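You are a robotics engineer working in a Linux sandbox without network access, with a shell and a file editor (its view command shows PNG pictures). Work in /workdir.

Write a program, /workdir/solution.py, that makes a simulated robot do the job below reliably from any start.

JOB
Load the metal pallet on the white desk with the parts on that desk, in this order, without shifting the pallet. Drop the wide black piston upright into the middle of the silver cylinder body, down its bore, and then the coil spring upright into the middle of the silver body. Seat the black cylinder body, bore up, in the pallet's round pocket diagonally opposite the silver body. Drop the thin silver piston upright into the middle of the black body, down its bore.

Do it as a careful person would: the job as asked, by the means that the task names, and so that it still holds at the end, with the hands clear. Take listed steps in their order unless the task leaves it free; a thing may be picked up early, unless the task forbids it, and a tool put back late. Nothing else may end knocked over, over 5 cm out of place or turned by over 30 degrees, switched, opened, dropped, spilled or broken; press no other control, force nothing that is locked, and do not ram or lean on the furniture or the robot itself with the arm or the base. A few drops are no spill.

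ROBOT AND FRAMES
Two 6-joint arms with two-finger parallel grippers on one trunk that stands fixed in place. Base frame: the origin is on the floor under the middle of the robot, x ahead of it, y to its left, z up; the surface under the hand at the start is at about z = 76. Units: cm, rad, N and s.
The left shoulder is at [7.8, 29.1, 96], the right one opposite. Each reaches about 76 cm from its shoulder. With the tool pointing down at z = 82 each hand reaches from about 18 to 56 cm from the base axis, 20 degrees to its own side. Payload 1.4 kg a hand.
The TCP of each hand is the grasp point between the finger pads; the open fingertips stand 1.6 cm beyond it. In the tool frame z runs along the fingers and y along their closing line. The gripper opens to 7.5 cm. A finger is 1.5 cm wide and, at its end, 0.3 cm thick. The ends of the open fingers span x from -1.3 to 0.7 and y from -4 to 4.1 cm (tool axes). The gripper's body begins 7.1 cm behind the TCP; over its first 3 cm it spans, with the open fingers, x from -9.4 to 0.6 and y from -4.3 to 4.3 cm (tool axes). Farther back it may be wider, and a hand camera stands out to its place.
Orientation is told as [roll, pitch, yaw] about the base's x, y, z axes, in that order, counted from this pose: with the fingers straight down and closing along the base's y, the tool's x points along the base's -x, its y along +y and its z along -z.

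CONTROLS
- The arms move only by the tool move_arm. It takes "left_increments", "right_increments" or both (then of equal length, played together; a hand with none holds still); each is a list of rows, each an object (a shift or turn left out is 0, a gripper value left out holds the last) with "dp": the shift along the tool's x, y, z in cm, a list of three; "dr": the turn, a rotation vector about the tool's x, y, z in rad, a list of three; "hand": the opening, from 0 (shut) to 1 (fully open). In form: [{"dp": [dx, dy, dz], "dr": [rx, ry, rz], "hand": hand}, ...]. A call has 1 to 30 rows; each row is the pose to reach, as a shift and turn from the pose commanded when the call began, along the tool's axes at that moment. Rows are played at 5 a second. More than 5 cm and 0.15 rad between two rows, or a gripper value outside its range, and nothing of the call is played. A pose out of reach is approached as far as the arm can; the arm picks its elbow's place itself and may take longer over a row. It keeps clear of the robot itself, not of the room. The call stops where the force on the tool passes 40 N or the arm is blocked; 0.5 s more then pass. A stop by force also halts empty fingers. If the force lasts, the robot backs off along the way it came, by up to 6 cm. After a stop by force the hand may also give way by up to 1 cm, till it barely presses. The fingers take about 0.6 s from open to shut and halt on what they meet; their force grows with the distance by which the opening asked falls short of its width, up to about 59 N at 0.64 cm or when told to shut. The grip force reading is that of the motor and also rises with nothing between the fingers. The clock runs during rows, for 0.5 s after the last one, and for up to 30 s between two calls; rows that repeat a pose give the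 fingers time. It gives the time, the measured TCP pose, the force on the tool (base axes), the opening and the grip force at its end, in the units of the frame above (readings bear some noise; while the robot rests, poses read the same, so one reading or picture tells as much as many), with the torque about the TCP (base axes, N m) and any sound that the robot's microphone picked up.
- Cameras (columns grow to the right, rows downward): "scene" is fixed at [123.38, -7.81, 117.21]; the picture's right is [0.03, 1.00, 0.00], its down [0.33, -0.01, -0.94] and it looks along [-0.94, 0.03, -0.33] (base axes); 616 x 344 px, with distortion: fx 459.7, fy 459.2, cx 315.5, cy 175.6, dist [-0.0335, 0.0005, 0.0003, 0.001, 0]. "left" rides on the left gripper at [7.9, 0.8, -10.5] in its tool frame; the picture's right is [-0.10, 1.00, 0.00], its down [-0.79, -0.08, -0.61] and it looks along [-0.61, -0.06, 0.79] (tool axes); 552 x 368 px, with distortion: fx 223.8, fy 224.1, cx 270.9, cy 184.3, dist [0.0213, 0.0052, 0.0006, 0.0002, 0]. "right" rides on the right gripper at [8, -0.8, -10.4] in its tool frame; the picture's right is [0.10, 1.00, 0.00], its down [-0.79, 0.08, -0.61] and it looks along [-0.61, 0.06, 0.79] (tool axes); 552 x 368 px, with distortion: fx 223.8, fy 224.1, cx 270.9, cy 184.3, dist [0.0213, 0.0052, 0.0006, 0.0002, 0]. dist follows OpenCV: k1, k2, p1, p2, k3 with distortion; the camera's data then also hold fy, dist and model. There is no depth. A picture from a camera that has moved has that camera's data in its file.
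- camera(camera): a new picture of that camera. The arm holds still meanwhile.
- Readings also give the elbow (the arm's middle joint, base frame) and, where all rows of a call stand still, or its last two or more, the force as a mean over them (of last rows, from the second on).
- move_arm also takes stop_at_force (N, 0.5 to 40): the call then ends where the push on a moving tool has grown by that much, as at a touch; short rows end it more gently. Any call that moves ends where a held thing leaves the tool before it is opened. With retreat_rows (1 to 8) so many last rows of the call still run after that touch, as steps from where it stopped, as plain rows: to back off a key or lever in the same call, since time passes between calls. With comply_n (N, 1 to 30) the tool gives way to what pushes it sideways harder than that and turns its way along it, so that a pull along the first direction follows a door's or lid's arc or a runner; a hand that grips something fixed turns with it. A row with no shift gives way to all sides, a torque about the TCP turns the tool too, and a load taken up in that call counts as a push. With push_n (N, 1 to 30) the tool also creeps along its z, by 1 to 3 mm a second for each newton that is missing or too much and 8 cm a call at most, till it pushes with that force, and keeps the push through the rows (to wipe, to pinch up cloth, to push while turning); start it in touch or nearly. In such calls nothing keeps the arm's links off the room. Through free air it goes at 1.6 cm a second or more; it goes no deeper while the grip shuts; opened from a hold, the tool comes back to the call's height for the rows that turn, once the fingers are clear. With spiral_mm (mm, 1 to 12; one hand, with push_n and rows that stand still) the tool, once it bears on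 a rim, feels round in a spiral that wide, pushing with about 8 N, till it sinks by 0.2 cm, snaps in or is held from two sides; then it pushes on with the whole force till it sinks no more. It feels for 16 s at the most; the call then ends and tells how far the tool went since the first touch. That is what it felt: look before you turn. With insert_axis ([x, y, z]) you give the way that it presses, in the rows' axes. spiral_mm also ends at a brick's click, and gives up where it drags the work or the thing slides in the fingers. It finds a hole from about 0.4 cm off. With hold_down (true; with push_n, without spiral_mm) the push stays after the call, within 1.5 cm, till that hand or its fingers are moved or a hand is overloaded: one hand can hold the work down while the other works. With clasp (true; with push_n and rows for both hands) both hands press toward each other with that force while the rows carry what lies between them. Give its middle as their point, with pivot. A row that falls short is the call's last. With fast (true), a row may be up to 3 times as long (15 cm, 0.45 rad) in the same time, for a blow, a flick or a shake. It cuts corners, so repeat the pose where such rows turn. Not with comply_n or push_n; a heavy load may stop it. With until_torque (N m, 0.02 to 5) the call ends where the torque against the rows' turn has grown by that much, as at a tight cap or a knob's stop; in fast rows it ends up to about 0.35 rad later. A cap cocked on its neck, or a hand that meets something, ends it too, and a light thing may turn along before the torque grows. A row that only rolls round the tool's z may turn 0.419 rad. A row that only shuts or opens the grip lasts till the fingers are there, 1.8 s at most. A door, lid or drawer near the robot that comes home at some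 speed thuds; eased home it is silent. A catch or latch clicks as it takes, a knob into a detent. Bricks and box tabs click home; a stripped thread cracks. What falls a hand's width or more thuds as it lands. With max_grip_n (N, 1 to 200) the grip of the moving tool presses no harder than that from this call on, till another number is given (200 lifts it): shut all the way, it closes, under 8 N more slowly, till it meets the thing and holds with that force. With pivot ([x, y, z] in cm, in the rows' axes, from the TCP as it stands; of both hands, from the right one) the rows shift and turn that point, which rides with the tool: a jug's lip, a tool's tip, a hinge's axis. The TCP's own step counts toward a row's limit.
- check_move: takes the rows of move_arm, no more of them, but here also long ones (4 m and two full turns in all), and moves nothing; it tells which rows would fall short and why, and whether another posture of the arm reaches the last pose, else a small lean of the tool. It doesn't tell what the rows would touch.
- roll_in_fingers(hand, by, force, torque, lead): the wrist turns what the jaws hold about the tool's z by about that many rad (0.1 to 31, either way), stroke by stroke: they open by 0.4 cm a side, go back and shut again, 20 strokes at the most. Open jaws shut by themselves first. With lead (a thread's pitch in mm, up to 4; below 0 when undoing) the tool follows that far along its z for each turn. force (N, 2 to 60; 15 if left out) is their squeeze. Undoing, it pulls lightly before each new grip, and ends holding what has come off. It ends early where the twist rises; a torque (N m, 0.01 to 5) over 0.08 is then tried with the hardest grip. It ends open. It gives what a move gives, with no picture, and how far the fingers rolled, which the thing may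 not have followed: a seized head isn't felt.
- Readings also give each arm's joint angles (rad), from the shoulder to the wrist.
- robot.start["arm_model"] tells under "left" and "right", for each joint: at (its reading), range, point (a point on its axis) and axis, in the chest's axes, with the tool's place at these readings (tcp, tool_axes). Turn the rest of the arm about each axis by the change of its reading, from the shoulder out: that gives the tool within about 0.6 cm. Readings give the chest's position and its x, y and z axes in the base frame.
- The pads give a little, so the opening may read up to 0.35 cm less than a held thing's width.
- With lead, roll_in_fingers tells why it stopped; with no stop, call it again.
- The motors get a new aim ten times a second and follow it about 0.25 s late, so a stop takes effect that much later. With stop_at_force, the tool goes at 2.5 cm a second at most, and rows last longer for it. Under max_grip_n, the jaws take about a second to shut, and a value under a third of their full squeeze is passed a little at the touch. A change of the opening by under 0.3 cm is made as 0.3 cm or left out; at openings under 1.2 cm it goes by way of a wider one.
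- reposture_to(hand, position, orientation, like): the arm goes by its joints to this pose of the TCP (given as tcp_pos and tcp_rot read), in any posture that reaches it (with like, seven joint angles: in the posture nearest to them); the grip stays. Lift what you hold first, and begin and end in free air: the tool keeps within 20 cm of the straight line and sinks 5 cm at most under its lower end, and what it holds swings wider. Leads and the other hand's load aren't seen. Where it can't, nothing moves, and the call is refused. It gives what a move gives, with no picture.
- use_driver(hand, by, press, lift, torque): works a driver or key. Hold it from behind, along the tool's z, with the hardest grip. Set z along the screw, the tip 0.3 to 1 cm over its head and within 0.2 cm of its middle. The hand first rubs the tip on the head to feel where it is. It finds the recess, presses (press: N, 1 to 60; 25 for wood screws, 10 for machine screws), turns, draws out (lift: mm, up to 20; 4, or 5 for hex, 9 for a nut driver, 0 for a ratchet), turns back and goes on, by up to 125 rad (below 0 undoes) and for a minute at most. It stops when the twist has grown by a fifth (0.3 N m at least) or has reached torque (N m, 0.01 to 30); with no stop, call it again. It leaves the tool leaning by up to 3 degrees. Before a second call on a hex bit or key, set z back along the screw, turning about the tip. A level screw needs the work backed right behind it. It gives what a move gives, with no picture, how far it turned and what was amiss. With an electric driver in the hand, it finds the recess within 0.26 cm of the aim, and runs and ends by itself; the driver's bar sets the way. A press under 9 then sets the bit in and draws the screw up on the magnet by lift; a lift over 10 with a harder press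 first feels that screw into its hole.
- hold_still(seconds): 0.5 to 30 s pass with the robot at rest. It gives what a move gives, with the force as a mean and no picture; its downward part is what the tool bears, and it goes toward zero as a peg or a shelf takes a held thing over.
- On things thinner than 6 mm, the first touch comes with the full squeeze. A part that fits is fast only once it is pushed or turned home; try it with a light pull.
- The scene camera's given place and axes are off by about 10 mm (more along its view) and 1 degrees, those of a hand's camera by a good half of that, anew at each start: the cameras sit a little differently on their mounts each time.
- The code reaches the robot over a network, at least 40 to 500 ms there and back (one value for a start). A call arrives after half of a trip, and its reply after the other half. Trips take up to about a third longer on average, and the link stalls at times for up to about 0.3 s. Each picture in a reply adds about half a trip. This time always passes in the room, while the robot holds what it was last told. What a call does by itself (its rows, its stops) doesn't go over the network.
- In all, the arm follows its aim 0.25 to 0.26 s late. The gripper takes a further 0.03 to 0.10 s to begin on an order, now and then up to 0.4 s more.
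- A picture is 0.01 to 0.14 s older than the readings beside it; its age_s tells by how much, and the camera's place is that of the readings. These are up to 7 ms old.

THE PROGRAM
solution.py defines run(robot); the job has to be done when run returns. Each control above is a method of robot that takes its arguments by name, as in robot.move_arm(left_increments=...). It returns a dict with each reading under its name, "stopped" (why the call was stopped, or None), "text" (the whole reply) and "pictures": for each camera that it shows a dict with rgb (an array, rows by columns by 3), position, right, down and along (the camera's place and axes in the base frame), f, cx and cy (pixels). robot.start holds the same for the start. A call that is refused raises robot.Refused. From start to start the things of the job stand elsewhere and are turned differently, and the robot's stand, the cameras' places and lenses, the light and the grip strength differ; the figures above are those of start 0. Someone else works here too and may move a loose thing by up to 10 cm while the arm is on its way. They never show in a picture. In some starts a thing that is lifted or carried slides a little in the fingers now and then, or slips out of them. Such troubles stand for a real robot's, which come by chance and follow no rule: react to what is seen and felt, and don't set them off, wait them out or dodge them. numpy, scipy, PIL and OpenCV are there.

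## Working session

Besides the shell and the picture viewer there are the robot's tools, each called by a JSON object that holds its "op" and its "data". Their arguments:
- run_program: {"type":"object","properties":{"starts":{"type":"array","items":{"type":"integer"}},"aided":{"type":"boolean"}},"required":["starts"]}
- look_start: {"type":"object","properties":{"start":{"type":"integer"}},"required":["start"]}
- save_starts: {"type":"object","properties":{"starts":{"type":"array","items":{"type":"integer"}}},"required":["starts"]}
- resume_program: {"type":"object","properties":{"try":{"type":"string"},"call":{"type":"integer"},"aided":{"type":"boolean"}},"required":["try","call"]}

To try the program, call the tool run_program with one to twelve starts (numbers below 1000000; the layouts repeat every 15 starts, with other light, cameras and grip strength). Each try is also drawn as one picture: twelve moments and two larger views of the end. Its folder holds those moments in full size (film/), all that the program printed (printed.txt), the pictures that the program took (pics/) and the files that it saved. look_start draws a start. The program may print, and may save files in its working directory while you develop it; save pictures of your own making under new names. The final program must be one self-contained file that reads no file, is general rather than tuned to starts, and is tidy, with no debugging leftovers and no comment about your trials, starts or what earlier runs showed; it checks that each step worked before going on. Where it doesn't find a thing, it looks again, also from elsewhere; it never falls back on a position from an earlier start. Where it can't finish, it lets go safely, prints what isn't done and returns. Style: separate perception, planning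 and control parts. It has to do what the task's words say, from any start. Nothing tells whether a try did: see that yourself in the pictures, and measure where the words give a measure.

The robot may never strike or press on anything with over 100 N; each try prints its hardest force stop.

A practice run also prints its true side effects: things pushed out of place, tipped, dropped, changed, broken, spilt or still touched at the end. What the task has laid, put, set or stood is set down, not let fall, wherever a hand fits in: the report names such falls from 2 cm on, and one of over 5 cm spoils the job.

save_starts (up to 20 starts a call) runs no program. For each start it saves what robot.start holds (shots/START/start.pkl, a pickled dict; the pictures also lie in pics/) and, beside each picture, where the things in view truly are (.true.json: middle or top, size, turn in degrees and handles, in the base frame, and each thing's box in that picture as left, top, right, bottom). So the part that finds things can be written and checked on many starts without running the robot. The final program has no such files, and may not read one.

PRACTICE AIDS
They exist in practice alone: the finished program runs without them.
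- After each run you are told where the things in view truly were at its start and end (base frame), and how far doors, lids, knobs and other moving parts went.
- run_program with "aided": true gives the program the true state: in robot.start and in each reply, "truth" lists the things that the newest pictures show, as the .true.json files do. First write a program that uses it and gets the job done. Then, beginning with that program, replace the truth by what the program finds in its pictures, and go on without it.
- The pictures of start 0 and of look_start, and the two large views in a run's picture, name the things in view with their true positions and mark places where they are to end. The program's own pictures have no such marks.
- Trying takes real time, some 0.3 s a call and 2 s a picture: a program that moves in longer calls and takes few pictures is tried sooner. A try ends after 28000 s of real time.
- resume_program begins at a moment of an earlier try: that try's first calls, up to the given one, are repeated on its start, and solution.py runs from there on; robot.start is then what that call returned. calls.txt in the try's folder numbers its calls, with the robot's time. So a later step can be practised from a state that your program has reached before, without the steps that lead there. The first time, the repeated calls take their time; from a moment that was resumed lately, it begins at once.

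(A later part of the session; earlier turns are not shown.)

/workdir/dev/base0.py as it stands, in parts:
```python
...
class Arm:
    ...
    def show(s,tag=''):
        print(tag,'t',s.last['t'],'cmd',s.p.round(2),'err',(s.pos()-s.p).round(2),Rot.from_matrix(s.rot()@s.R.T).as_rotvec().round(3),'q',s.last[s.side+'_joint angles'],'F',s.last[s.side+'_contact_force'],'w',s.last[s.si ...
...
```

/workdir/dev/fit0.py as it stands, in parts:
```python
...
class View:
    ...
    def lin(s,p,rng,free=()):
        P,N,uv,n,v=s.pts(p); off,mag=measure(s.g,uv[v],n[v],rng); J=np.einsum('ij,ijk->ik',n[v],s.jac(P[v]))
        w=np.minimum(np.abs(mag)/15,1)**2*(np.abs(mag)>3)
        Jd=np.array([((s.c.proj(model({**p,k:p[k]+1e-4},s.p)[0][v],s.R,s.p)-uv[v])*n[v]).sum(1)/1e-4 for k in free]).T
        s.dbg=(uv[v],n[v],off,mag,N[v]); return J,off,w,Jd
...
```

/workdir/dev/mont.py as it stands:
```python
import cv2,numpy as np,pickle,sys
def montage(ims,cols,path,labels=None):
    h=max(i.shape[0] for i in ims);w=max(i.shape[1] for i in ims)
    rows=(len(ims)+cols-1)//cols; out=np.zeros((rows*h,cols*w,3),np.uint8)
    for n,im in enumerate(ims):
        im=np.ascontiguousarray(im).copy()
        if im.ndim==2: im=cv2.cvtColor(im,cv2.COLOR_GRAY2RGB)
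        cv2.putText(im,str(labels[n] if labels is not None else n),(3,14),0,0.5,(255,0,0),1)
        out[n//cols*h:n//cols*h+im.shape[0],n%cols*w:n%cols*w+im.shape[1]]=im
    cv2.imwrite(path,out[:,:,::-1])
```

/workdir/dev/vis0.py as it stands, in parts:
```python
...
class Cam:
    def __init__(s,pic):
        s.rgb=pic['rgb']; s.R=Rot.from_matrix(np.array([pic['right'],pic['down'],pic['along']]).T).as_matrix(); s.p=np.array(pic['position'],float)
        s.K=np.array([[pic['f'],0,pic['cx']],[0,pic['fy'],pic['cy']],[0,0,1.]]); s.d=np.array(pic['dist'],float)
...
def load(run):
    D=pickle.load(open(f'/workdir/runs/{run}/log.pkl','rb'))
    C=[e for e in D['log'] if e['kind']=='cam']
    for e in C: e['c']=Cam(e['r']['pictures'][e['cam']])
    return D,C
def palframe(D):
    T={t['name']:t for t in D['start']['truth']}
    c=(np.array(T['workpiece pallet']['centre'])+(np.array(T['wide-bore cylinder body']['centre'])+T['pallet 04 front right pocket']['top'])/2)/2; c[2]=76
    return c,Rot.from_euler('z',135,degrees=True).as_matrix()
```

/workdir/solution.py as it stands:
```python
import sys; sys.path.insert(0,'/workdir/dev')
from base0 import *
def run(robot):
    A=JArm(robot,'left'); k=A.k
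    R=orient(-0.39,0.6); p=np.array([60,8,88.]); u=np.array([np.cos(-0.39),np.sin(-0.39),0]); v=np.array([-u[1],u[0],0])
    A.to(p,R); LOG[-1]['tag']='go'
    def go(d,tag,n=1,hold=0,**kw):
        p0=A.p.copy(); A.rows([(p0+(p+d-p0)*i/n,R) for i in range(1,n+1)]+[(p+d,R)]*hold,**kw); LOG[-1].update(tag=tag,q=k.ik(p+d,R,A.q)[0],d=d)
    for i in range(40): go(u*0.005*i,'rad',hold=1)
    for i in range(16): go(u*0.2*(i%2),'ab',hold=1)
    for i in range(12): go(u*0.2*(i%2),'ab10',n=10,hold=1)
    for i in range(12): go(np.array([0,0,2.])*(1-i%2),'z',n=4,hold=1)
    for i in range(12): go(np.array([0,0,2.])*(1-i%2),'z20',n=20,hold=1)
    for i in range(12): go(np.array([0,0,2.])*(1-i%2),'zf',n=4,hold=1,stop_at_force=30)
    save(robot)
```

View /workdir/view/a.png

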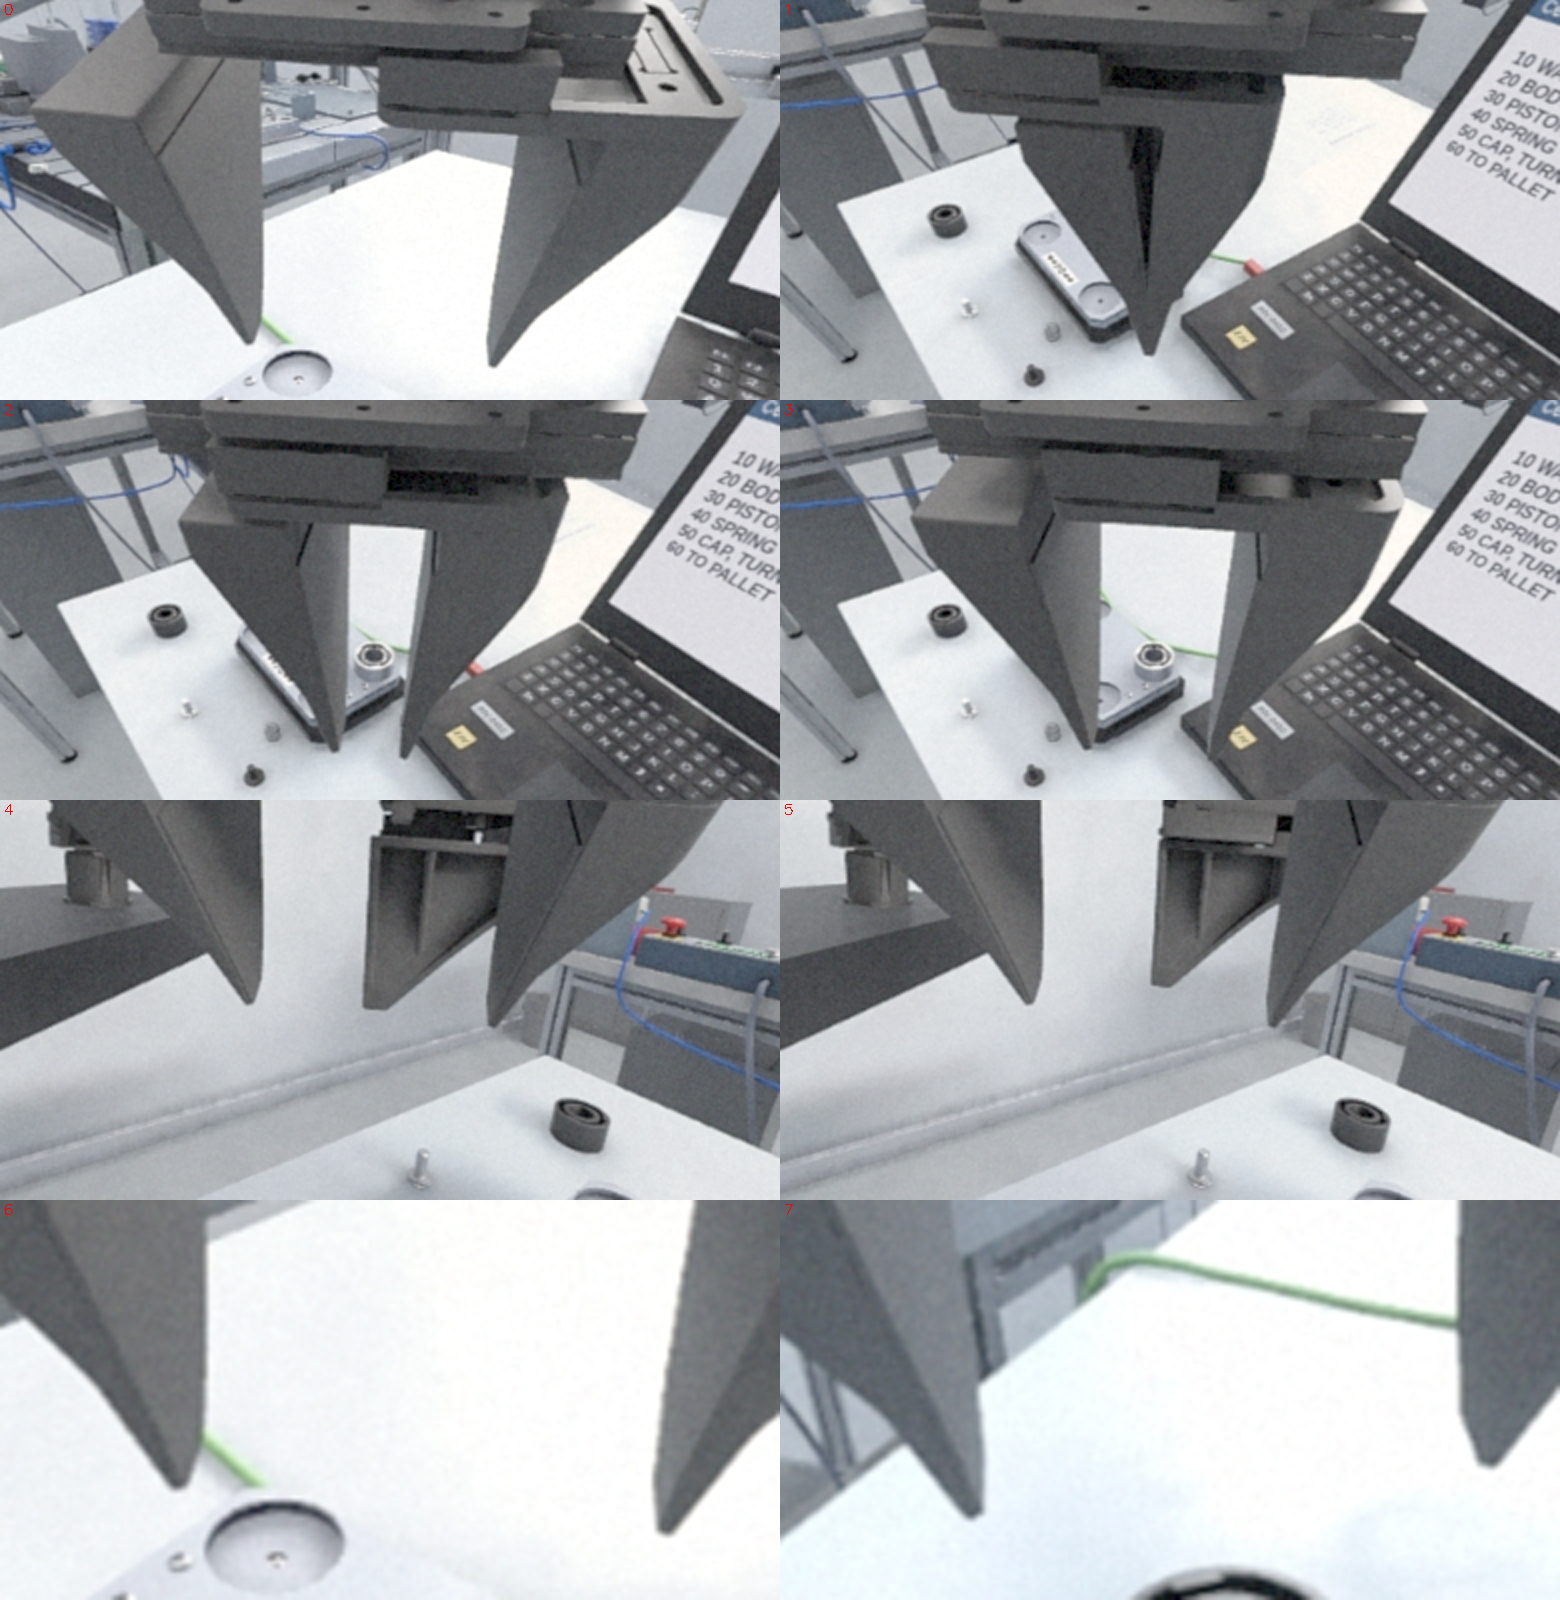

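```bash
mkdir -p /workdir/src && cd /workdir/src && cat > a_geometry.py <<'E'
"""Loads the pallet: wide piston and spring into the silver body, black body into its pocket, thin piston into that.

Lengths are in cm and angles in rad. A pose is a 4 x 4 matrix; a twist is [shift, rotation vector] in a pose's own axes.

    geometry     poses, convex solids and the shapes of the things
    perception   finds and measures shapes in pictures
    estimation   one Kalman filter over the arms' errors, the cameras' mounts and the things' poses
    planning     reach, clearance and the choice of arm and grip
    control      moves the soft arms by their readings and by sight
    job          the four steps, each checked before the next
"""
from dataclasses import dataclass

import cv2
import numpy as np
from scipy.spatial import ConvexHull

# ======================================================================================================================
# Geometry
# ======================================================================================================================

X, Y, Z = np.eye(3)
DESK_Z = 76.0


def rotation(vector):
    return cv2.Rodrigues(np.asarray(vector, float))[0]


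def pose(position=(0, 0, 0), axes=np.eye(3)):
    result = np.eye(4)
    result[:3, :3], result[:3, 3] = axes, position
    return result


def moved(twist):
    return pose(twist[:3], rotation(twist[3:]))


def inverse(a):
    return pose(-a[:3, :3].T @ a[:3, 3], a[:3, :3].T)


def turn_of(axes):
    """The rotation vector of a rotation matrix."""
    sine = np.array([axes[2, 1] - axes[1, 2], axes[0, 2] - axes[2, 0], axes[1, 0] - axes[0, 1]]) / 2
    size, cosine = np.linalg.norm(sine), (np.trace(axes) - 1) / 2
    if cosine < -0.99:
        return cv2.Rodrigues(np.ascontiguousarray(axes))[0].ravel()
    return sine * (np.arctan2(size, cosine) / size if size > 1e-12 else 1.0)


def twist_between(a, b):
    step = inverse(a) @ b
    return np.r_[step[:3, 3], turn_of(step[:3, :3])]


def carry(a, points):
    return np.asarray(points) @ a[:3, :3].T + a[:3, 3]


def shifted(a, shift):
    return pose(shift) @ a


def unit(vectors):
    return vectors / np.maximum(np.linalg.norm(vectors, axis=-1, keepdims=True), 1e-12)


def orthonormal(axes):
    u, _, vt = np.linalg.svd(axes)
    return u @ vt


def circle(radius, centre=(0, 0), count=36):
    angles = np.arange(count) * 2 * np.pi / count
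    return np.c_[np.cos(angles), np.sin(angles)] * radius + centre


def octagon(a, b, chamfer):
    half = np.array([[a, chamfer - b], [a, b - chamfer], [a - chamfer, b], [chamfer - a, b]])
    return np.vstack([half, -half])


def at_height(outline, z):
    return np.c_[outline, np.full(len(outline), z)]


class Solid:
    """The convex hull of some corners."""

    def __init__(self, corners):
        self.corners = np.asarray(corners, float)
        self.planes = np.unique(ConvexHull(self.corners).equations.round(6), axis=0)

    def distance(self, points):
        """A lower bound of each point's distance; negative inside."""
        return (points @ self.planes[:, :3].T + self.planes[:, 3]).max(axis=-1)

    def entry(self, eye, points, margin):
        """Where each ray (0 at the eye, 1 at its point) enters the solid, grown by the margin; inf where it misses."""
        depth = margin - self.planes[:, :3] @ eye - self.planes[:, 3]
        rate = (points - eye) @ self.planes[:, :3].T
        rate[np.abs(rate) < 1e-9] = 1e-9
        crossing = depth / rate
        enters = np.where(rate < 0, crossing, 0).max(axis=1)
        leaves = np.where(rate > 0, crossing, np.inf).min(axis=1)
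        return np.where(enters < leaves, enters, np.inf)


class Shape:
    """Solids, and sample points on their edges with the contrast that each is expected to show.

    An edge lies between two faces and has three signed weights: as an outline against the background, as an outline
    against the thing itself (for both, positive means darker inside), and as a crease (positive: first face brighter).
    """

    def __init__(self, spacing):
        self.spacing = spacing
        self.solids = []
        self.edges = np.zeros((0, 15))

    def add_edge(self, start, end, face_a, face_b, weights):
        if any(weights):
            count = max(1, round(np.linalg.norm(end - start) / self.spacing))
            points = start + (np.arange(count)[:, None] + 0.5) / count * (end - start)
            rest = np.tile(np.r_[unit(end - start), face_a, face_b, weights], (count, 1))
            self.edges = np.vstack([self.edges, np.hstack([points, rest])])

    def add_rim(self, outline, z, cap, weights, slope=None):
        corners = at_height(outline, z)
        for start, end in zip(corners, np.roll(corners, -1, axis=0)):
            outward = unit(np.cross(end - start, Z))
            self.add_edge(start, end, cap, outward if slope is None else cap + slope * outward, weights)

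    def add_mark(self, outline, z, weight):
        """A patch on a top face; a positive weight means brighter inside."""
        self.add_rim(outline, z, Z, (0, 0, weight), slope=0.01)

    def add_prism(self, outline, low, high, top=(0, 0, 0), bottom=(0, 0, 0), sides=(0, 0, 0)):
        self.solids.append(Solid(np.vstack([at_height(outline, low), at_height(outline, high)])))
        self.add_rim(outline, high, Z, top)
        self.add_rim(outline, low, -Z, bottom)
        corners = at_height(outline, low)
        outward = unit(np.cross(np.roll(corners, -1, axis=0) - corners, Z))
        for corner, before, after in zip(corners, np.roll(outward, 1, axis=0), outward):
            self.add_edge(corner, corner + (high - low) * Z, before, after, sides)

    def seen_from(self, eye):
        """The visible edge points, their tangents, the directions to their brighter sides and their weights."""
        points, tangents, face_a, face_b, weights = np.split(self.edges, 5, axis=1)
        sight = unit(eye - points)
        facing_a, facing_b = (face_a * sight).sum(axis=1), (face_b * sight).sum(axis=1)
        outline, crease = (facing_a > 0) != (facing_b > 0), np.minimum(facing_a, facing_b) > 0.08
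        keep = outline | (crease & (weights[:, 2] != 0))
        points, tangents, face_a, face_b, weights, outline = (
            a[keep] for a in (points, tangents, face_a, face_b, weights, outline))
        entry = np.full(len(points), np.inf)
        for solid in self.solids:
            entry = np.minimum(entry, solid.entry(eye, points, -0.02))
        weight = np.where(outline, np.where(np.isinf(entry), weights[:, 0], weights[:, 1]), weights[:, 2])
        brighter = unit(np.where(outline[:, None], face_a + face_b, face_a - face_b)) * np.sign(weight)[:, None]
        keep = (entry > 1) & (weight != 0)
        return points[keep], tangents[keep], brighter[keep], np.abs(weight[keep])


E
cat > b_shapes.py <<'E'
# The pallet's frame lies on the desk under its middle; a part's frame lies in the middle of its foot.
POCKETS = np.array([[-3.3, 5.75], [3.3, -5.75], [3.3, 5.75], [-3.3, -5.75]])
SILVER_POCKET, BLACK_POCKET = POCKETS[:2]
PLATE_TOP, POCKET_FLOOR, SILVER_TOP = 4.06, 3.4, 5.9
DARK = (1, 0, 0)


def pallet_shape():
    shape = Shape(spacing=0.5)
    shape.add_prism(octagon(5.46, 8.25, 0.91), 2.75, PLATE_TOP, top=(0.2, -0.4, 0.6), bottom=(0, -1, 0))
    shape.add_prism(octagon(6.06, 8.76, 1.0), 1.05, 2.24, top=DARK, bottom=(0.4, 0, 0), sides=DARK)
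    for centre in POCKETS[1:]:
        shape.add_mark(circle(2.05, centre), PLATE_TOP, -0.7)
    shape.add_mark(np.array([[5.15, -2.78], [5.15, 2.78], [3.82, 2.78], [3.82, -2.78]]), PLATE_TOP, 0.4)
    shape.add_mark(circle(0.22, count=8), PLATE_TOP, -0.7)
    shape.add_prism(circle(2.0, SILVER_POCKET), PLATE_TOP, SILVER_TOP, top=(0, 0, 0.6), sides=(0.4, 0.4, 0))
    for radius, weight in ((1.7, -0.5), (1.25, 1), (1.05, -1)):
        shape.add_mark(circle(radius, SILVER_POCKET, 24), SILVER_TOP, weight)
    return shape


def black_piston_shape():
    shape = Shape(spacing=0.15)
    shape.add_prism(circle(1.0), 0, 0.4, top=DARK, bottom=DARK, sides=DARK)
    shape.add_prism(circle(0.4, count=20), 0.4, 2.1, top=DARK, sides=DARK)
    return shape


def silver_piston_shape():
    shape = Shape(spacing=0.15)
    shape.add_prism(circle(0.8), 0, 0.4, top=(-1, 0, 1), bottom=(0.3, 0, 0), sides=(0.3, 0, 0))
    shape.add_prism(circle(0.4, count=20), 0.4, 2.1, top=(-1, 0, 1), sides=(0.3, 1, 0))
    return shape


def spring_shape():
    shape = Shape(spacing=0.15)
    shape.add_prism(circle(0.75), 0, 1.4, top=DARK, bottom=DARK, sides=(0.7, 0, 0))
    return shape


def black_body_shape():
    shape = Shape(spacing=0.25)
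    shape.add_prism(circle(2.0, count=48), 0, 2.2, top=(1, 0, 0.3), bottom=DARK, sides=DARK)
    for radius, weight in ((1.7, -0.3), (1.25, 0.7), (0.85, -0.7)):
        shape.add_mark(circle(radius, count=24), 2.2, weight)
    return shape


# A finger in the tool's axes, with y counted outward from its pad: the outline that the hand's camera sees.
FINGER_OUTLINE = np.array([[-4.5, 0, -4.0], [-0.5, 0, 1.6], [0.5, 0, 1.6], [0.5, 0.2, 1.6], [0.5, 0.55, 0.2],
                           [0.5, 2.3, -3.5]])
FINGER_ROOT = np.array([[0.5, 0, -7.1], [0.5, 2.6, -7.1], [0.5, 2.6, -4.3], [-6.5, 0, -7.1], [-6.5, 2.0, -7.1]])


def box(low, high):
    return Solid([[x, y, z] for x in (low[0], high[0]) for y in (low[1], high[1]) for z in (low[2], high[2])])


def gripper_shape(width):
    shape = Shape(spacing=0.15)
    eye = np.array([8.0, 0, -10.5])
    for sign in (1, -1):
        outline, root = ((a + width / 2 * Y) * [1, sign, 1] for a in (FINGER_OUTLINE, FINGER_ROOT))
        for start, end in zip(outline, outline[1:]):
            facing = unit(eye - start)
            outward = sign * unit(np.cross(facing, end - start))
            shape.add_edge(start, end, facing, facing + 0.01 * outward, (0, 0, -1))
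        shape.solids.append(Solid(np.vstack([outline, root])))
    shape.solids.append(box((-9.4, -5, -12), (1.0, 5, -4.3)))
    return shape


E
cat > c_perception.py <<'E'
# ======================================================================================================================
# Perception
# ======================================================================================================================

class Picture:
    """A picture in grey, with its lens and the pose that was read for its camera."""

    def __init__(self, data):
        self.grey = data["rgb"].astype(np.float32).mean(axis=2)
        self.read_pose = pose(data["position"], orthonormal(np.array([data["right"], data["down"], data["along"]]).T))
        self.focal = np.array([data["f"], data.get("fy", data["f"])])
        self.centre = np.array([data["cx"], data["cy"]])
        self.distortion = data.get("dist", [0] * 5)
        self.smooth = cv2.GaussianBlur(self.grey, (0, 0), 0.6)
        self.grain = max(0.5, float(np.median(np.abs(cv2.Laplacian(self.grey, cv2.CV_32F)))) / 3)
        self.slopes = {}

    def project(self, points):
        depth = np.maximum(points[..., 2], 0.5)
        x, y = points[..., 0] / depth, points[..., 1] / depth
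        k1, k2, p1, p2, k3 = self.distortion
        r = np.minimum(x * x + y * y, 4)
        gain = 1 + r * (k1 + r * (k2 + r * k3))
        bent = [x * gain + 2 * p1 * x * y + p2 * (r + 2 * x * x), y * gain + 2 * p2 * x * y + p1 * (r + 2 * y * y)]
        return np.stack(bent, axis=-1) * self.focal + self.centre

    def contains(self, pixels, border=4):
        return ((pixels > border) & (pixels < np.array(self.grey.shape[::-1]) - 1 - border)).all(axis=-1)

    def slope_at(self, pixels, blur):
        """The brightness gradient, levelled so that every clear edge has about length 1."""
        if blur not in self.slopes:
            smooth = cv2.GaussianBlur(self.grey, (0, 0), blur)
            slope = np.dstack([cv2.Sobel(smooth, cv2.CV_32F, 1, 0), cv2.Sobel(smooth, cv2.CV_32F, 0, 1)]) / 8
            size = np.linalg.norm(slope, axis=2)
            reach = np.ones((2 * int(blur + 0.5) + 1,) * 2, np.uint8)
            slope /= (cv2.dilate(size, reach) + (1.5 + self.grain) / blur)[..., None]
            slope[[0, -1]] = slope[:, [0, -1]] = 0
            self.slopes[blur] = slope
        height, width = self.grey.shape
        index = (pixels + 0.5).astype(np.int32)
        return self.slopes[blur][np.clip(index[..., 1], 0, height - 1), np.clip(index[..., 0], 0, width - 1)]

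    def find_edges(self, pixels, normals, reach):
        """For each pixel, the offset along its normal to the best step from dark to bright, and that step's size."""
        offsets = np.arange(-reach - 0.75, reach + 0.76, 0.25)
        along = np.c_[-normals[:, 1], normals[:, 0]]
        profile = 0
        for side in (-0.8, 0, 0.8):
            grid = ((pixels + side * along)[:, None] + offsets[:, None] * normals[:, None]).astype(np.float32)
            profile = profile + cv2.remap(self.smooth, grid, None, cv2.INTER_LINEAR, borderMode=cv2.BORDER_REPLICATE) / 3
        rise = profile[:, 4:] - profile[:, :-4]
        rise = cv2.GaussianBlur(rise, (5, 1), 1.0, borderType=cv2.BORDER_REPLICATE)
        before, middle, after = rise[:, :-2], rise[:, 1:-1], rise[:, 2:]
        offsets = offsets[3:-3]
        peaks = (middle >= before) & (middle > after) & (middle > 0)
        merit = np.where(peaks, np.sqrt(np.abs(middle)) * np.exp(-(offsets / reach) ** 2), 0)
        best = merit.argmax(axis=1)
        before, middle, after, merit = (a[np.arange(len(best)), best] for a in (before, middle, after, merit))
        fraction = 0.5 * (before - after) / np.minimum(before - 2 * middle + after, -1e-6)
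        return offsets[best] + 0.25 * np.clip(fraction, -1, 1), np.where(merit > 0, middle, 0)


@dataclass
class Fit:
    """A thing's pose in a camera's frame, as measured in one picture."""
    pose: np.ndarray
    information: np.ndarray = None    # of a twist of that pose, from the picture alone
    pull: np.ndarray = None           # the information times the twist that the picture alone asks for
    quality: float = 0.0              # the share of the expected edges that were found
    support: float = 0.0              # the weight of the expected edges


class Matcher:
    """Lays a shape on a picture. Screens are (solid, pose in the camera's frame, margin) that may hide parts of it."""

    def __init__(self, picture, shape, screens=()):
        self.picture, self.shape, self.screens = picture, shape, screens

    def edges(self, place):
        """The visible edge points with their pixels, the normals toward their brighter sides and their weights."""
        points, tangents, brighter, weights = self.shape.seen_from(inverse(place)[:3, 3])
        seen = carry(place, points)
        pixels = self.picture.project(seen)
        keep = self.picture.contains(pixels) & (seen[:, 2] > 2)
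        for solid, where, margin in self.screens:
            back = inverse(where)
            keep[keep] = solid.entry(back[:3, 3], carry(back, seen[keep]), margin) > 1
        along, across = (self.picture.project(carry(place, points + 0.01 * a)) - pixels for a in (tangents, brighter))
        normals = unit(np.c_[-along[:, 1], along[:, 0]])
        normals *= np.sign((normals * across).sum(axis=1))[:, None]
        length = np.linalg.norm(along, axis=1) * seen[:, 2] / (0.01 * self.picture.focal[0])
        weights = weights * np.clip(2 * length, 0.2, 1)
        return points[keep], pixels[keep], normals[keep], weights[keep]

    def jacobian(self, place, points):
        """How the points' pixels move with a twist of the place: points x 2 x 6."""
        seen = carry(place, points)
        lens = np.zeros((len(points), 2, 3))
        lens[:, [0, 1], [0, 1]] = 1
        lens[:, :, 2] = -seen[:, :2] / seen[:, 2:]
        rate = (lens * self.picture.focal[:, None] / seen[:, 2, None, None]) @ place[:3, :3]
        return np.concatenate([rate, np.cross(points[:, None], rate)], axis=2)

    def explore(self, guess, covariance, count=3):
        """The best few places within the covariance round the guess, by a narrowing random search."""
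        points, pixels, normals, weights = self.edges(guess)
        if len(points) < 8:
            return []
        thin = slice(None, None, 1 + len(points) // 130)
        points, pixels, normals, weights = points[thin], pixels[thin], normals[thin], weights[thin]
        root = np.linalg.cholesky(covariance)
        motion = (self.jacobian(guess, points) @ root).reshape(-1, 6)
        _, spread, directions = np.linalg.svd(motion / np.sqrt(len(points)), full_matrices=False)
        if spread[0] < 0.4:
            return [guess]
        motion = (motion @ directions.T).astype(np.float32)
        signed = (normals * weights[:, None] / weights.sum()).astype(np.float32)
        size = np.linalg.norm(pixels.std(axis=0))
        random = np.random.default_rng(0)
        samples = 1.3 * random.standard_normal((int(np.clip(40 * spread[0] * spread[1], 300, 6000)), 6))
        samples[:, 2:] *= 0.6
        for blur in [b for b in (3.0, 2.0, 1.4) if b < min(spread[0], size / 5)] + [1.0, 1.0]:
            shifts = (samples.astype(np.float32) @ motion.T).reshape(len(samples), -1, 2)
            scores = (self.picture.slope_at(pixels + shifts, blur) * signed).sum(axis=(1, 2))
            ranked = samples[np.argsort(0.003 * (samples ** 2).sum(axis=1) - scores)[:40]]
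            noise = random.standard_normal((1000, 6)) * np.minimum(0.6 * blur / (spread + 1e-9), 0.6)
            samples = np.vstack([ranked, np.tile(ranked, (25, 1)) + noise])
        chosen = []
        for sample in ranked:
            if all(np.linalg.norm((sample - other) * spread) > 2 for other in chosen):
                chosen.append(sample)
        return [guess @ moved(root @ directions.T @ sample) for sample in chosen[:count]]

    def refine(self, start, guess, covariance):
        """Robust Gauss-Newton on the edges. A seventh unknown is the amount by which bright areas bleed into dark."""
        place, prior = start, np.linalg.inv(covariance)
        for reach in (3.0, 2.0, 1.5, 1.5):
            points, pixels, normals, weights = self.edges(place)
            if len(points) < 8:
                return Fit(place)
            offsets, steps = self.picture.find_edges(pixels, normals, reach)
            clear = steps ** 2 / (steps ** 2 + (2 + 1.2 * self.picture.grain) ** 2)
            rows = np.c_[np.einsum("ij,ijk->ik", normals, self.jacobian(place, points)), np.ones(len(points))]
            variance = 0.3 ** 2 * max(1.0, weights.sum() / 25)
            update = np.zeros(7)
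            for _ in range(5):
                misses = offsets - rows @ update
                trust = weights * clear / (1 + (misses / (0.3 * reach)) ** 2) / variance
                normal, right = (rows.T * trust) @ rows, rows.T @ (trust * offsets)
                normal[6, 6] += 1 / 0.2 ** 2
                information = normal[:6, :6] - np.outer(normal[6, :6], normal[6, :6]) / normal[6, 6]
                pull = right[:6] - normal[6, :6] * right[6] / normal[6, 6]
                twist = np.linalg.solve(information + prior, pull + prior @ twist_between(place, guess))
                update = np.r_[twist, (right[6] - normal[6, :6] @ twist) / normal[6, 6]]
            place = place @ moved(twist)
        found = weights * clear * np.exp(-((offsets - rows @ update) / 0.8) ** 2)
        return Fit(place, information, pull - information @ twist, found.sum() / weights.sum(), weights.sum())

    def fit(self, guess, covariance):
        fits = [self.refine(start, guess, covariance) for start in self.explore(guess, covariance)]
        return max(fits, key=lambda fit: fit.quality, default=Fit(guess))


E
cat > d_estimation.py <<'E'
# ======================================================================================================================
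# Estimation
# ======================================================================================================================

JOINTS = [0, 1, 3, 4, 5, 6]    # the readings list seven joints, of which the third is fixed
TOOL_DOWN = np.diag([-1.0, 1.0, -1.0])


def sigmas(shift, turn):
    return np.r_[np.broadcast_to(shift, 3), np.broadcast_to(turn, 3)]


class Kinematics:
    """The arm as its maker describes it."""

    def __init__(self, start, side):
        model = start["arm_model"][side]
        chest = pose(start["chest position"], np.array(start["chest axes"]).T)
        self.zero = np.array(model["at"])[JOINTS]
        self.low, self.high = np.array(model["range"])[JOINTS].T
        self.points = carry(chest, np.array(model["point"])[JOINTS])
        self.axes = unit(np.array(model["axis"])[JOINTS]) @ chest[:3, :3].T
        self.tool = chest @ pose(model["tcp"], orthonormal(np.array(model["tool_axes"]).T))

    def chain(self, joints):
        """The tool's pose, and a point and the direction of each joint's axis."""
        turn, shift = np.eye(3), np.zeros(3)
        points, axes = np.empty((2, 6, 3))
        for i, angle in enumerate(joints - self.zero):
            points[i], axes[i] = turn @ self.points[i] + shift, turn @ self.axes[i]
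            turn = turn @ rotation(self.axes[i] * angle)
            shift = points[i] - turn @ self.points[i]
        return pose(shift, turn) @ self.tool, points, axes

    def forward(self, joints):
        return self.chain(joints)[0]

    def solve(self, target, joints):
        """Joint angles for the target, from these on; None if they aren't found within the joints' ranges."""
        for _ in range(40):
            tool, points, axes = self.chain(joints)
            error = np.r_[target[:3, 3] - tool[:3, 3], 20 * turn_of(target[:3, :3] @ tool[:3, :3].T)]
            if np.abs(error).max() < 1e-3:
                return joints
            rates = np.hstack([np.cross(axes, tool[:3, 3] - points), 20 * axes])
            step = np.linalg.solve(rates @ rates.T + 0.05 * np.eye(6), rates @ error)
            joints = np.clip(joints + step * min(1, 0.4 / np.abs(step).max()), self.low, self.high)
            joints[2] = max(joints[2], 0.28)
        return None

    def gravity(self, joints):
        """The rough torque of the links' weight on each joint, in N m."""
        tool, points, axes = self.chain(joints)
        links = ((1.2, (points[1] + points[2]) / 2, 2), (1.0, (points[2] + points[3]) / 2, 3), (0.4, points[3], 3),
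                 (0.4, points[5], 5), (0.6, carry(tool, [-4.3, 0, -11]), 6))
        torque = np.zeros(6)
        for mass, centre, count in links:
            lever = centre - points[:count]
            torque[:count] += 0.0981 * mass * (axes[:count, 1] * lever[:, 0] - axes[:count, 0] * lever[:, 1])
        return torque


class Belief:
    """A Gaussian over named blocks of unknowns."""

    def __init__(self):
        self.mean, self.covariance, self.blocks = np.zeros(0), np.zeros((0, 0)), {}

    def reset(self, name, sigma, mean=0.0):
        if name not in self.blocks:
            self.blocks[name] = len(self.mean) + np.arange(len(sigma))
            self.mean, self.covariance = np.pad(self.mean, (0, len(sigma))), np.pad(self.covariance, (0, len(sigma)))
        self.fade(name, 0.0, sigma)
        self.mean[self.blocks[name]] = mean

    def fade(self, name, keep, sigma):
        """Keeps a share of what is known of a block and adds noise to it."""
        block = self.blocks[name]
        self.mean[block] *= keep
        self.covariance[block] *= keep
        self.covariance[:, block] *= keep
        self.covariance[block, block] += np.square(sigma)

    def value(self, name):
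        return self.mean[self.blocks[name]]

    def linearise(self, function, names):
        """The pose that the function gives, and how its twist depends on the unknowns of the named blocks."""
        centre, rates = function(), np.zeros((6, len(self.mean)))
        for index in np.unique(np.concatenate([self.blocks[name] for name in names])):
            self.mean[index] += 1e-5
            rates[:, index] = twist_between(centre, function()) / 1e-5
            self.mean[index] -= 1e-5
        return centre, rates

    def absorb(self, function, names, fit):
        """The iterated Kalman update for a fit of the pose that the function gives."""
        before = self.mean.copy()
        for _ in range(3):
            centre, rates = self.linearise(function, names)
            cross = self.covariance @ rates.T
            gain = cross @ np.linalg.inv(np.eye(6) + fit.information @ rates @ cross)
            miss = twist_between(centre, fit.pose)
            self.mean = before + gain @ (fit.pull + fit.information @ (miss + rates @ (self.mean - before)))
            if np.abs(miss * sigmas(1, 20)).max() < 0.2:
                break
        self.covariance -= gain @ fit.information @ cross.T
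        self.covariance = (self.covariance + self.covariance.T) / 2

    def redefine(self, name, rates, sigma):
        """Makes a block the linear function of the unknowns that the rates give, plus noise."""
        block = self.blocks[name]
        change = np.eye(len(self.mean))
        change[block] = rates
        self.covariance = change @ self.covariance @ change.T
        self.covariance[block, block] += np.square(sigma)
        self.mean[block] = 0


class ArmState:
    """Turns an arm's readings into its true pose: the joints have offsets, sag under load and have some play."""
    PLAY = np.array([0.0024, 0, 0, 0, 0.001, 0.001])
    JITTER = sigmas(0.035, 0.0015)

    def __init__(self, belief, start, side):
        self.belief, self.side, self.kinematics = belief, side, Kinematics(start, side)
        self.blocks = [(side, name) for name in ("offset", "sag", "tip", "jitter")]
        belief.reset((side, "offset"), [0.03] * 6)
        belief.reset((side, "sag"), [1e-6, 0.002, 0.002, 0.008, 0.008, 0.008], [0, 0.0015, 0.0015, 0.012, 0.012, 0.012])
        belief.reset((side, "tip"), sigmas(0.1, 0.004))
        belief.reset((side, "jitter"), self.JITTER)
        self.joints, self.lag = np.array(start[side + "_joint angles"])[JOINTS], np.zeros(6)
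        self.take(start)

    def take(self, reading):
        joints = np.array(reading[self.side + "_joint angles"])[JOINTS]
        roll, pitch, yaw = reading[self.side + "_tcp_rot"]
        self.read_pose = pose(reading[self.side + "_tcp_pos"],
                              rotation(yaw * Z) @ rotation(pitch * Y) @ rotation(roll * X) @ TOOL_DOWN)
        self.width = reading[self.side + "_gripper_width"]
        travel = np.linalg.norm(joints - self.joints)
        if travel > 0:
            keep = 0.95 * np.exp(-travel / 0.3)
            self.belief.fade((self.side, "jitter"), keep, self.JITTER * np.sqrt(1 - keep ** 2))
        self.lag = np.clip(self.lag + joints - self.joints, -self.PLAY, self.PLAY)
        self.joints, self.torque, self.model_pose = joints, self.kinematics.gravity(joints), self.kinematics.forward(joints)

    def error(self, torque):
        return self.belief.value((self.side, "offset")) + self.belief.value((self.side, "sag")) * torque - self.lag

    def flange_to_tool(self):
        return moved(self.belief.value((self.side, "tip")) + self.belief.value((self.side, "jitter")))

    def tool(self):
        flange = self.kinematics.forward(self.joints + self.error(self.torque))
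        return flange @ inverse(self.model_pose) @ self.read_pose @ self.flange_to_tool()

    def joints_for(self, target, seed=None):
        """The joint readings at which the tool would truly be at the target; None if it is out of reach."""
        flange = target @ inverse(self.flange_to_tool())
        true = self.kinematics.solve(flange, (self.joints if seed is None else seed) + self.error(self.torque))
        return None if true is None else true - self.error(self.kinematics.gravity(true))


class World:
    """Where everything is. Each frame hangs on a parent (None: the base) by a fixed pose and an unknown twist."""

    def __init__(self, start):
        self.belief, self.frames = Belief(), {}
        self.arms = {side: ArmState(self.belief, start, side) for side in ("left", "right")}
        self.set(("scene", "camera"), None, Picture(start["pictures"]["scene"]).read_pose, sigmas(1.0, 0.018))
        for side, arm in self.arms.items():
            mount = inverse(arm.read_pose) @ Picture(start["pictures"][side]).read_pose
            self.set((side, "camera"), side, mount, sigmas(0.4, 0.012))

    def set(self, name, parent, place, sigma):
        self.frames[name] = parent, place
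        self.belief.reset(name, sigma)

    def parent(self, name):
        return self.frames[name][0] if name in self.frames else None

    def lineage(self, name):
        return [] if name is None else [name] + self.lineage(self.parent(name))

    def path(self, name, base):
        """The frames from the nearest common ancestor down to the name, and those down to the base."""
        one, other = self.lineage(name), self.lineage(base)
        return [a for a in one[::-1] if a not in other], [a for a in other[::-1] if a not in one]

    def pose(self, name, base=None):
        ends = []
        for frames in self.path(name, base):
            end = np.eye(4)
            for frame in frames:
                end = end @ (self.arms[frame].tool() if frame in self.arms
                             else self.frames[frame][1] @ moved(self.belief.value(frame)))
            ends.append(end)
        return inverse(ends[1]) @ ends[0]

    def blocks(self, name, base):
        frames = sum(self.path(name, base), [])
        return sum((self.arms[frame].blocks if frame in self.arms else [frame] for frame in frames), [])

    def predict(self, name, base):
        """The name's pose in the base's frame, and the covariance of its twist."""
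        centre, rates = self.belief.linearise(lambda: self.pose(name, base), self.blocks(name, base))
        return centre, rates @ self.belief.covariance @ rates.T + np.diag(sigmas(1e-3, 1e-4) ** 2)

    def absorb(self, name, base, fit):
        self.belief.absorb(lambda: self.pose(name, base), self.blocks(name, base), fit)

    def hand_over(self, name, parent, sigma):
        """Hangs a frame on another parent without moving it."""
        centre, rates = self.belief.linearise(lambda: self.pose(name, parent), self.blocks(name, parent))
        self.frames[name] = parent, centre
        self.belief.redefine(name, rates, sigma)


E
cat > /workdir/dev/build.py <<'E'
import glob,sys
src=''.join(open(f).read() for f in sorted(glob.glob('/workdir/src/[a-z]_*.py'))).rstrip()+'\n'
open('/workdir/dev/sol.py','w').write(src)
if len(sys.argv)>1:
    extra='' if sys.argv[1]=='final' else '\n\n'+open('/workdir/dev/'+sys.argv[1]).read()
    open('/workdir/solution.py','w').write(src+extra)
E
cd /workdir/dev; cat > dv.py <<'E'
from sol import *
import pickle,time,sys
from mont import montage
np.set_printoptions(linewidth=200,suppress=True,precision=3)
def overlay(rgb,m,place,f=3,pad=8,size=None,flip=True):
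    P,uv,n,w=m.edges(place)
    if len(uv)==0: return np.zeros((50,50,3),'u1')
    x0,y0=np.maximum(uv.min(0)-pad,0).astype(int); x1,y1=(uv.max(0)+pad).astype(int)
    if size: f=min(size[0]/(x1-x0),size[1]/(y1-y0))
    im=cv2.resize(rgb[y0:y1,x0:x1],None,fx=f,fy=f,interpolation=cv2.INTER_CUBIC)
    off,st=m.picture.find_edges(uv,n,1.5)
    for a,o,s in zip(uv,off,st):
        col=(0,255,0) if (abs(o)<0.6 and s>4) else (255,0,0)
        cv2.circle(im,tuple(int(round(16*((k-o_+.5)*f-.5))) for k,o_ in zip(a,(x0,y0))),18,col,-1,cv2.LINE_AA,4)
    return im[::-1,::-1] if flip else im
def load(run):
    D=pickle.load(open(f'/workdir/runs/{run}/log.pkl','rb')); return D
def truth_pallet(tr):
    T={t['name']:t for t in tr}
    c=np.array(T['workpiece pallet']['centre'],float)
    if 'wide-bore cylinder body' in T and 'pallet 04 front right pocket' in T: c=(c+(np.array(T['wide-bore cylinder body']['centre'])+T['pallet 04 front right pocket']['top'])/2)/2
    c[2]=76
    return pose(c,rotation(Z*np.radians(T['workpiece pallet']['yaw'])))
E
cat > t1.py <<'E'
from dv import *
PAL=pallet_shape(); print(len(PAL.edges))
run=sys.argv[1]
D=load(run); W=World(D['start']); W.set('pallet',None,truth_pallet(D['start']['truth']),sigmas([.3,.3,.1],[.002,.002,.02]))
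ims=[];lab=[];OUT=[]
for e in D['log']:
    if e['kind']=='move':
        for a in W.arms.values(): a.take(e['r'])
        continue
    if e['tag'] in('finger','open'): continue
    side=e['cam']; data=e['r']['pictures'][side]; pic=Picture(data); cam=(side,'camera')
    t0=time.time()
    scr=[(s,W.pose(side,cam),0.6) for s in gripper_shape(W.arms[side].width).solids]
    m=Matcher(pic,PAL,scr); g,S=W.predict('pallet',cam); f=m.fit(g,S)
    d=twist_between(g,f.pose)
    print(side,e['tag'][:6],'grain %.1f q %.2f sup %.0f'%(pic.grain,f.quality,f.support),(d*sigmas(10,1000)).round(1),'nis %.1f'%(d@np.linalg.solve(S,d)),'t %.2f'%(time.time()-t0))
    if f.quality>0.45: W.absorb('pallet',cam,f); OUT.append(dict(data=data,scr=scr,pose=f.pose,side=side,tag=e['tag'],q=f.quality,run=run))
    ims.append(overlay(data['rgb'],m,f.pose,size=(400,300)));lab.append('%d %.2f'%(len(ims)-1,f.quality))
for s in W.arms: print(s,[(W.belief.value((s,k))*1000).round(0) for k in('offset','sag','tip','camera')])
pickle.dump(OUT,open(f'pal_{run}.pkl','wb'))
ids=list(range(0,len(ims),3))[:16]; montage([ims[i] for i in ids],4,'../view/a.png',[lab[i] for i in ids])
E
python build.py; python t1.py 006_start13
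```

```text
852
right pallet grain 1.7 q 0.65 sup 170 [ 11.4   9.3 -15.7  26.7 -53.1 -17.9] nis 2.3 t 0.11
right pallet grain 1.7 q 0.78 sup 226 [-0.2 -0.7 -0.2 -2.2 -2.5 -0.6] nis 1.2 t 0.04
right pallet grain 1.7 q 0.80 sup 269 [-0.4 -2.8  0.3  0.8 -0.7 -1.4] nis 1.5 t 0.05
right pallet grain 1.9 q 0.85 sup 261 [ 0.9  0.9 -0.   2.7 -0.3  0.2] nis 0.5 t 0.04
right pallet grain 1.8 q 0.78 sup 286 [-1.7 -0.1  0.6 -2.8  1.4 -1.8] nis 4.7 t 0.03
right pallet grain 1.8 q 0.77 sup 254 [-0.3  0.7 -1.1  2.1 -0.3 -1. ] nis 1.9 t 0.03
right pallet grain 1.8 q 0.85 sup 268 [ 0.8 -0.4 -0.2 -0.8 -1.6  0.4] nis 2.6 t 0.03
right pallet grain 1.8 q 0.76 sup 215 [ 1.1 -0.4  0.2 -0.3 -1.4  1.1] nis 4.5 t 0.03
right pallet grain 1.7 q 0.77 sup 286 [-1.1  0.1  0.  -0.8  1.  -0.3] nis 3.9 t 0.03
right pallet grain 1.7 q 0.70 sup 286 [-0.1  0.7 -0.3  1.   0.4  0.3] nis 2.2 t 0.03
right pallet grain 1.7 q 0.78 sup 239 [ 0.1 -0.4  0.  -1.1 -1.2  0.3] nis 1.0 t 0.03
right pallet grain 1.8 q 0.86 sup 272 [ 0.2  0.8 -0.3  1.5 -0.4  0. ] nis 2.9 t 0.03
right pallet grain 1.6 q 0.76 sup 194 [ 0.3  0.7  0.1  0.6 -0.6  0.2] nis 1.6 t 0.03
right pallet grain 1.9 q 0.83 sup 258 [-0.1  0.2  0.1  0.3  0.2  0.2] nis 0.5 t 0.03
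right pallet grain 1.8 q 0.87 sup 260 [ 0.  -0.1 -0.2  0.6 -0.2  0.4] nis 0.5 t 0.03
right pallet grain 1.7 q 0.80 sup 205 [-0.6 -0.2 -0.  -0.7  1.3 -1.4] nis 2.2 t 0.03
right wide p grain 1.6 q 0.75 sup 132 [ 0.  -0.3 -0.4 -0.2 -1.7 -0.4] nis 1.3 t 0.03
right wide p grain 1.6 q 0.74 sup 137 [-0.6  0.2 -0.1  0.3 -1.  -0.8] nis 2.6 t 0.03
right wide p grain 1.7 q 0.70 sup 150 [ 0.2 -0.2 -0.3  0.6 -0.8 -0.1] nis 0.8 t 0.03
right wide p grain 1.7 q 0.60 sup 182 [ 0.6 -0.2 -1.   0.8 -1.9  0.6] nis 4.8 t 0.03
right coil s grain 1.6 q 0.75 sup 170 [ 0.3 -0.4  0.1  0.1  0.1  0.3] nis 1.7 t 0.03
right coil s grain 1.7 q 0.75 sup 180 [ 0.2  0.1 -0.2 -0.  -0.4 -0.3] nis 0.7 t 0.03
right coil s grain 1.7 q 0.75 sup 202 [ 0.3  0.2 -0.4  0.5 -0.6  0.1] nis 1.8 t 0.03
right coil s grain 1.7 q 0.64 sup 220 [ 0.5 -0.1 -0.5  0.3 -1.3  0.4] nis 2.4 t 0.03
left pallet grain 1.7 q 0.74 sup 139 [ 16.7  12.7 -12.   34.2 -45.2 -27.4] nis 2.6 t 0.09
left pallet grain 1.8 q 0.74 sup 253 [-0.6  0.3 -0.1  1.6 -4.7  0.7] nis 0.9 t 0.06
left pallet grain 1.8 q 0.79 sup 233 [ 4.3 -3.3 -1.9 -4.3 -0.1 -1.3] nis 7.5 t 0.07
left pallet grain 1.7 q 0.66 sup 190 [ 0.2  0.5 -0.6  1.8 -0.3 -0.6] nis 1.2 t 0.04
left pallet grain 1.7 q 0.77 sup 259 [ 0.4 -0.4 -0.1 -1.1 -0.1 -0.3] nis 0.7 t 0.03
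left pallet grain 1.8 q 0.73 sup 240 [ 0.1  0.5 -0.1  0.6  0.1 -0.4] nis 1.5 t 0.03
left pallet grain 1.7 q 0.72 sup 132 [ 0.1  0.3 -0.   0.6  0.  -0.3] nis 0.4 t 0.03
left pallet grain 1.7 q 0.72 sup 177 [ 0.1  0.7 -0.7  1.9 -2.  -0.8] nis 3.9 t 0.03
left pallet grain 1.7 q 0.72 sup 163 [-0.2 -0.1  0.3  0.3  0.6  0.5] nis 1.3 t 0.02
left pallet grain 1.6 q 0.76 sup 283 [-0.5 -0.4  0.5 -0.7  3.  -0.3] nis 1.4 t 0.03
left pallet grain 1.7 q 0.76 sup 193 [-0.2 -0.4  0.9 -0.5  1.5  1. ] nis 5.0 t 0.03
left pallet grain 1.8 q 0.66 sup 224 [-0.3  0.3 -0.2  0.3 -1.3  0.5] nis 1.4 t 0.03
left pallet grain 1.8 q 0.79 sup 249 [ 0.1 -1.5  0.1  0.6 -0.3  2. ] nis 12.5 t 0.03
left pallet grain 1.7 q 0.66 sup 135 [0.1 0.3 0.6 0.6 0.2 0.3] nis 2.6 t 0.04
left pallet grain 1.8 q 0.76 sup 226 [-0.1  0.9  0.9  1.6  2.3  0.3] nis 9.7 t 0.06
left pallet grain 1.8 q 0.67 sup 248 [ 0.3  0.1 -0.8  0.9 -1.2 -0.1] nis 1.2 t 0.07
left thin p grain 1.6 q 0.78 sup 12 [ 0.1 -0.1 -0.  -0.7 -0.2 -0.3] nis 0.3 t 0.06
left thin p grain 1.7 q 0.74 sup 62 [ 0.4  0.6 -0.9 -0.8 -1.4 -1.4] nis 6.9 t 0.06
left thin p grain 1.7 q 0.69 sup 134 [ 0.5  0.2 -1.2  0.9 -1.9 -0.1] nis 5.1 t 0.06
left narrow grain 1.7 q 0.85 sup 92 [ 0.3 -0.3 -0.6 -0.7  0.2 -0.4] nis 2.1 t 0.06
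left narrow grain 1.7 q 0.77 sup 103 [ 1.   0.1 -1.8 -2.  -1.2 -1.4] nis 15.3 t 0.05
left [array([  9.,  -0.,  -6., -18.,  23.,  18.]), array([ 0.,  0.,  3.,  4., 15., 12.]), array([-27.,  28.,  15.,  -1.,  -1.,  -1.]), array([470., 156., 426., -11.,  14.,  -2.])]
right [array([  8.,  -5.,   5., -13.,  29., -19.]), array([ 0.,  1.,  1.,  7., 13., 12.]), array([ -4., -13., -31.,   1.,   1.,  -0.]), array([-217.,  334., -374.,    2.,   -6.,   -6.])]
```

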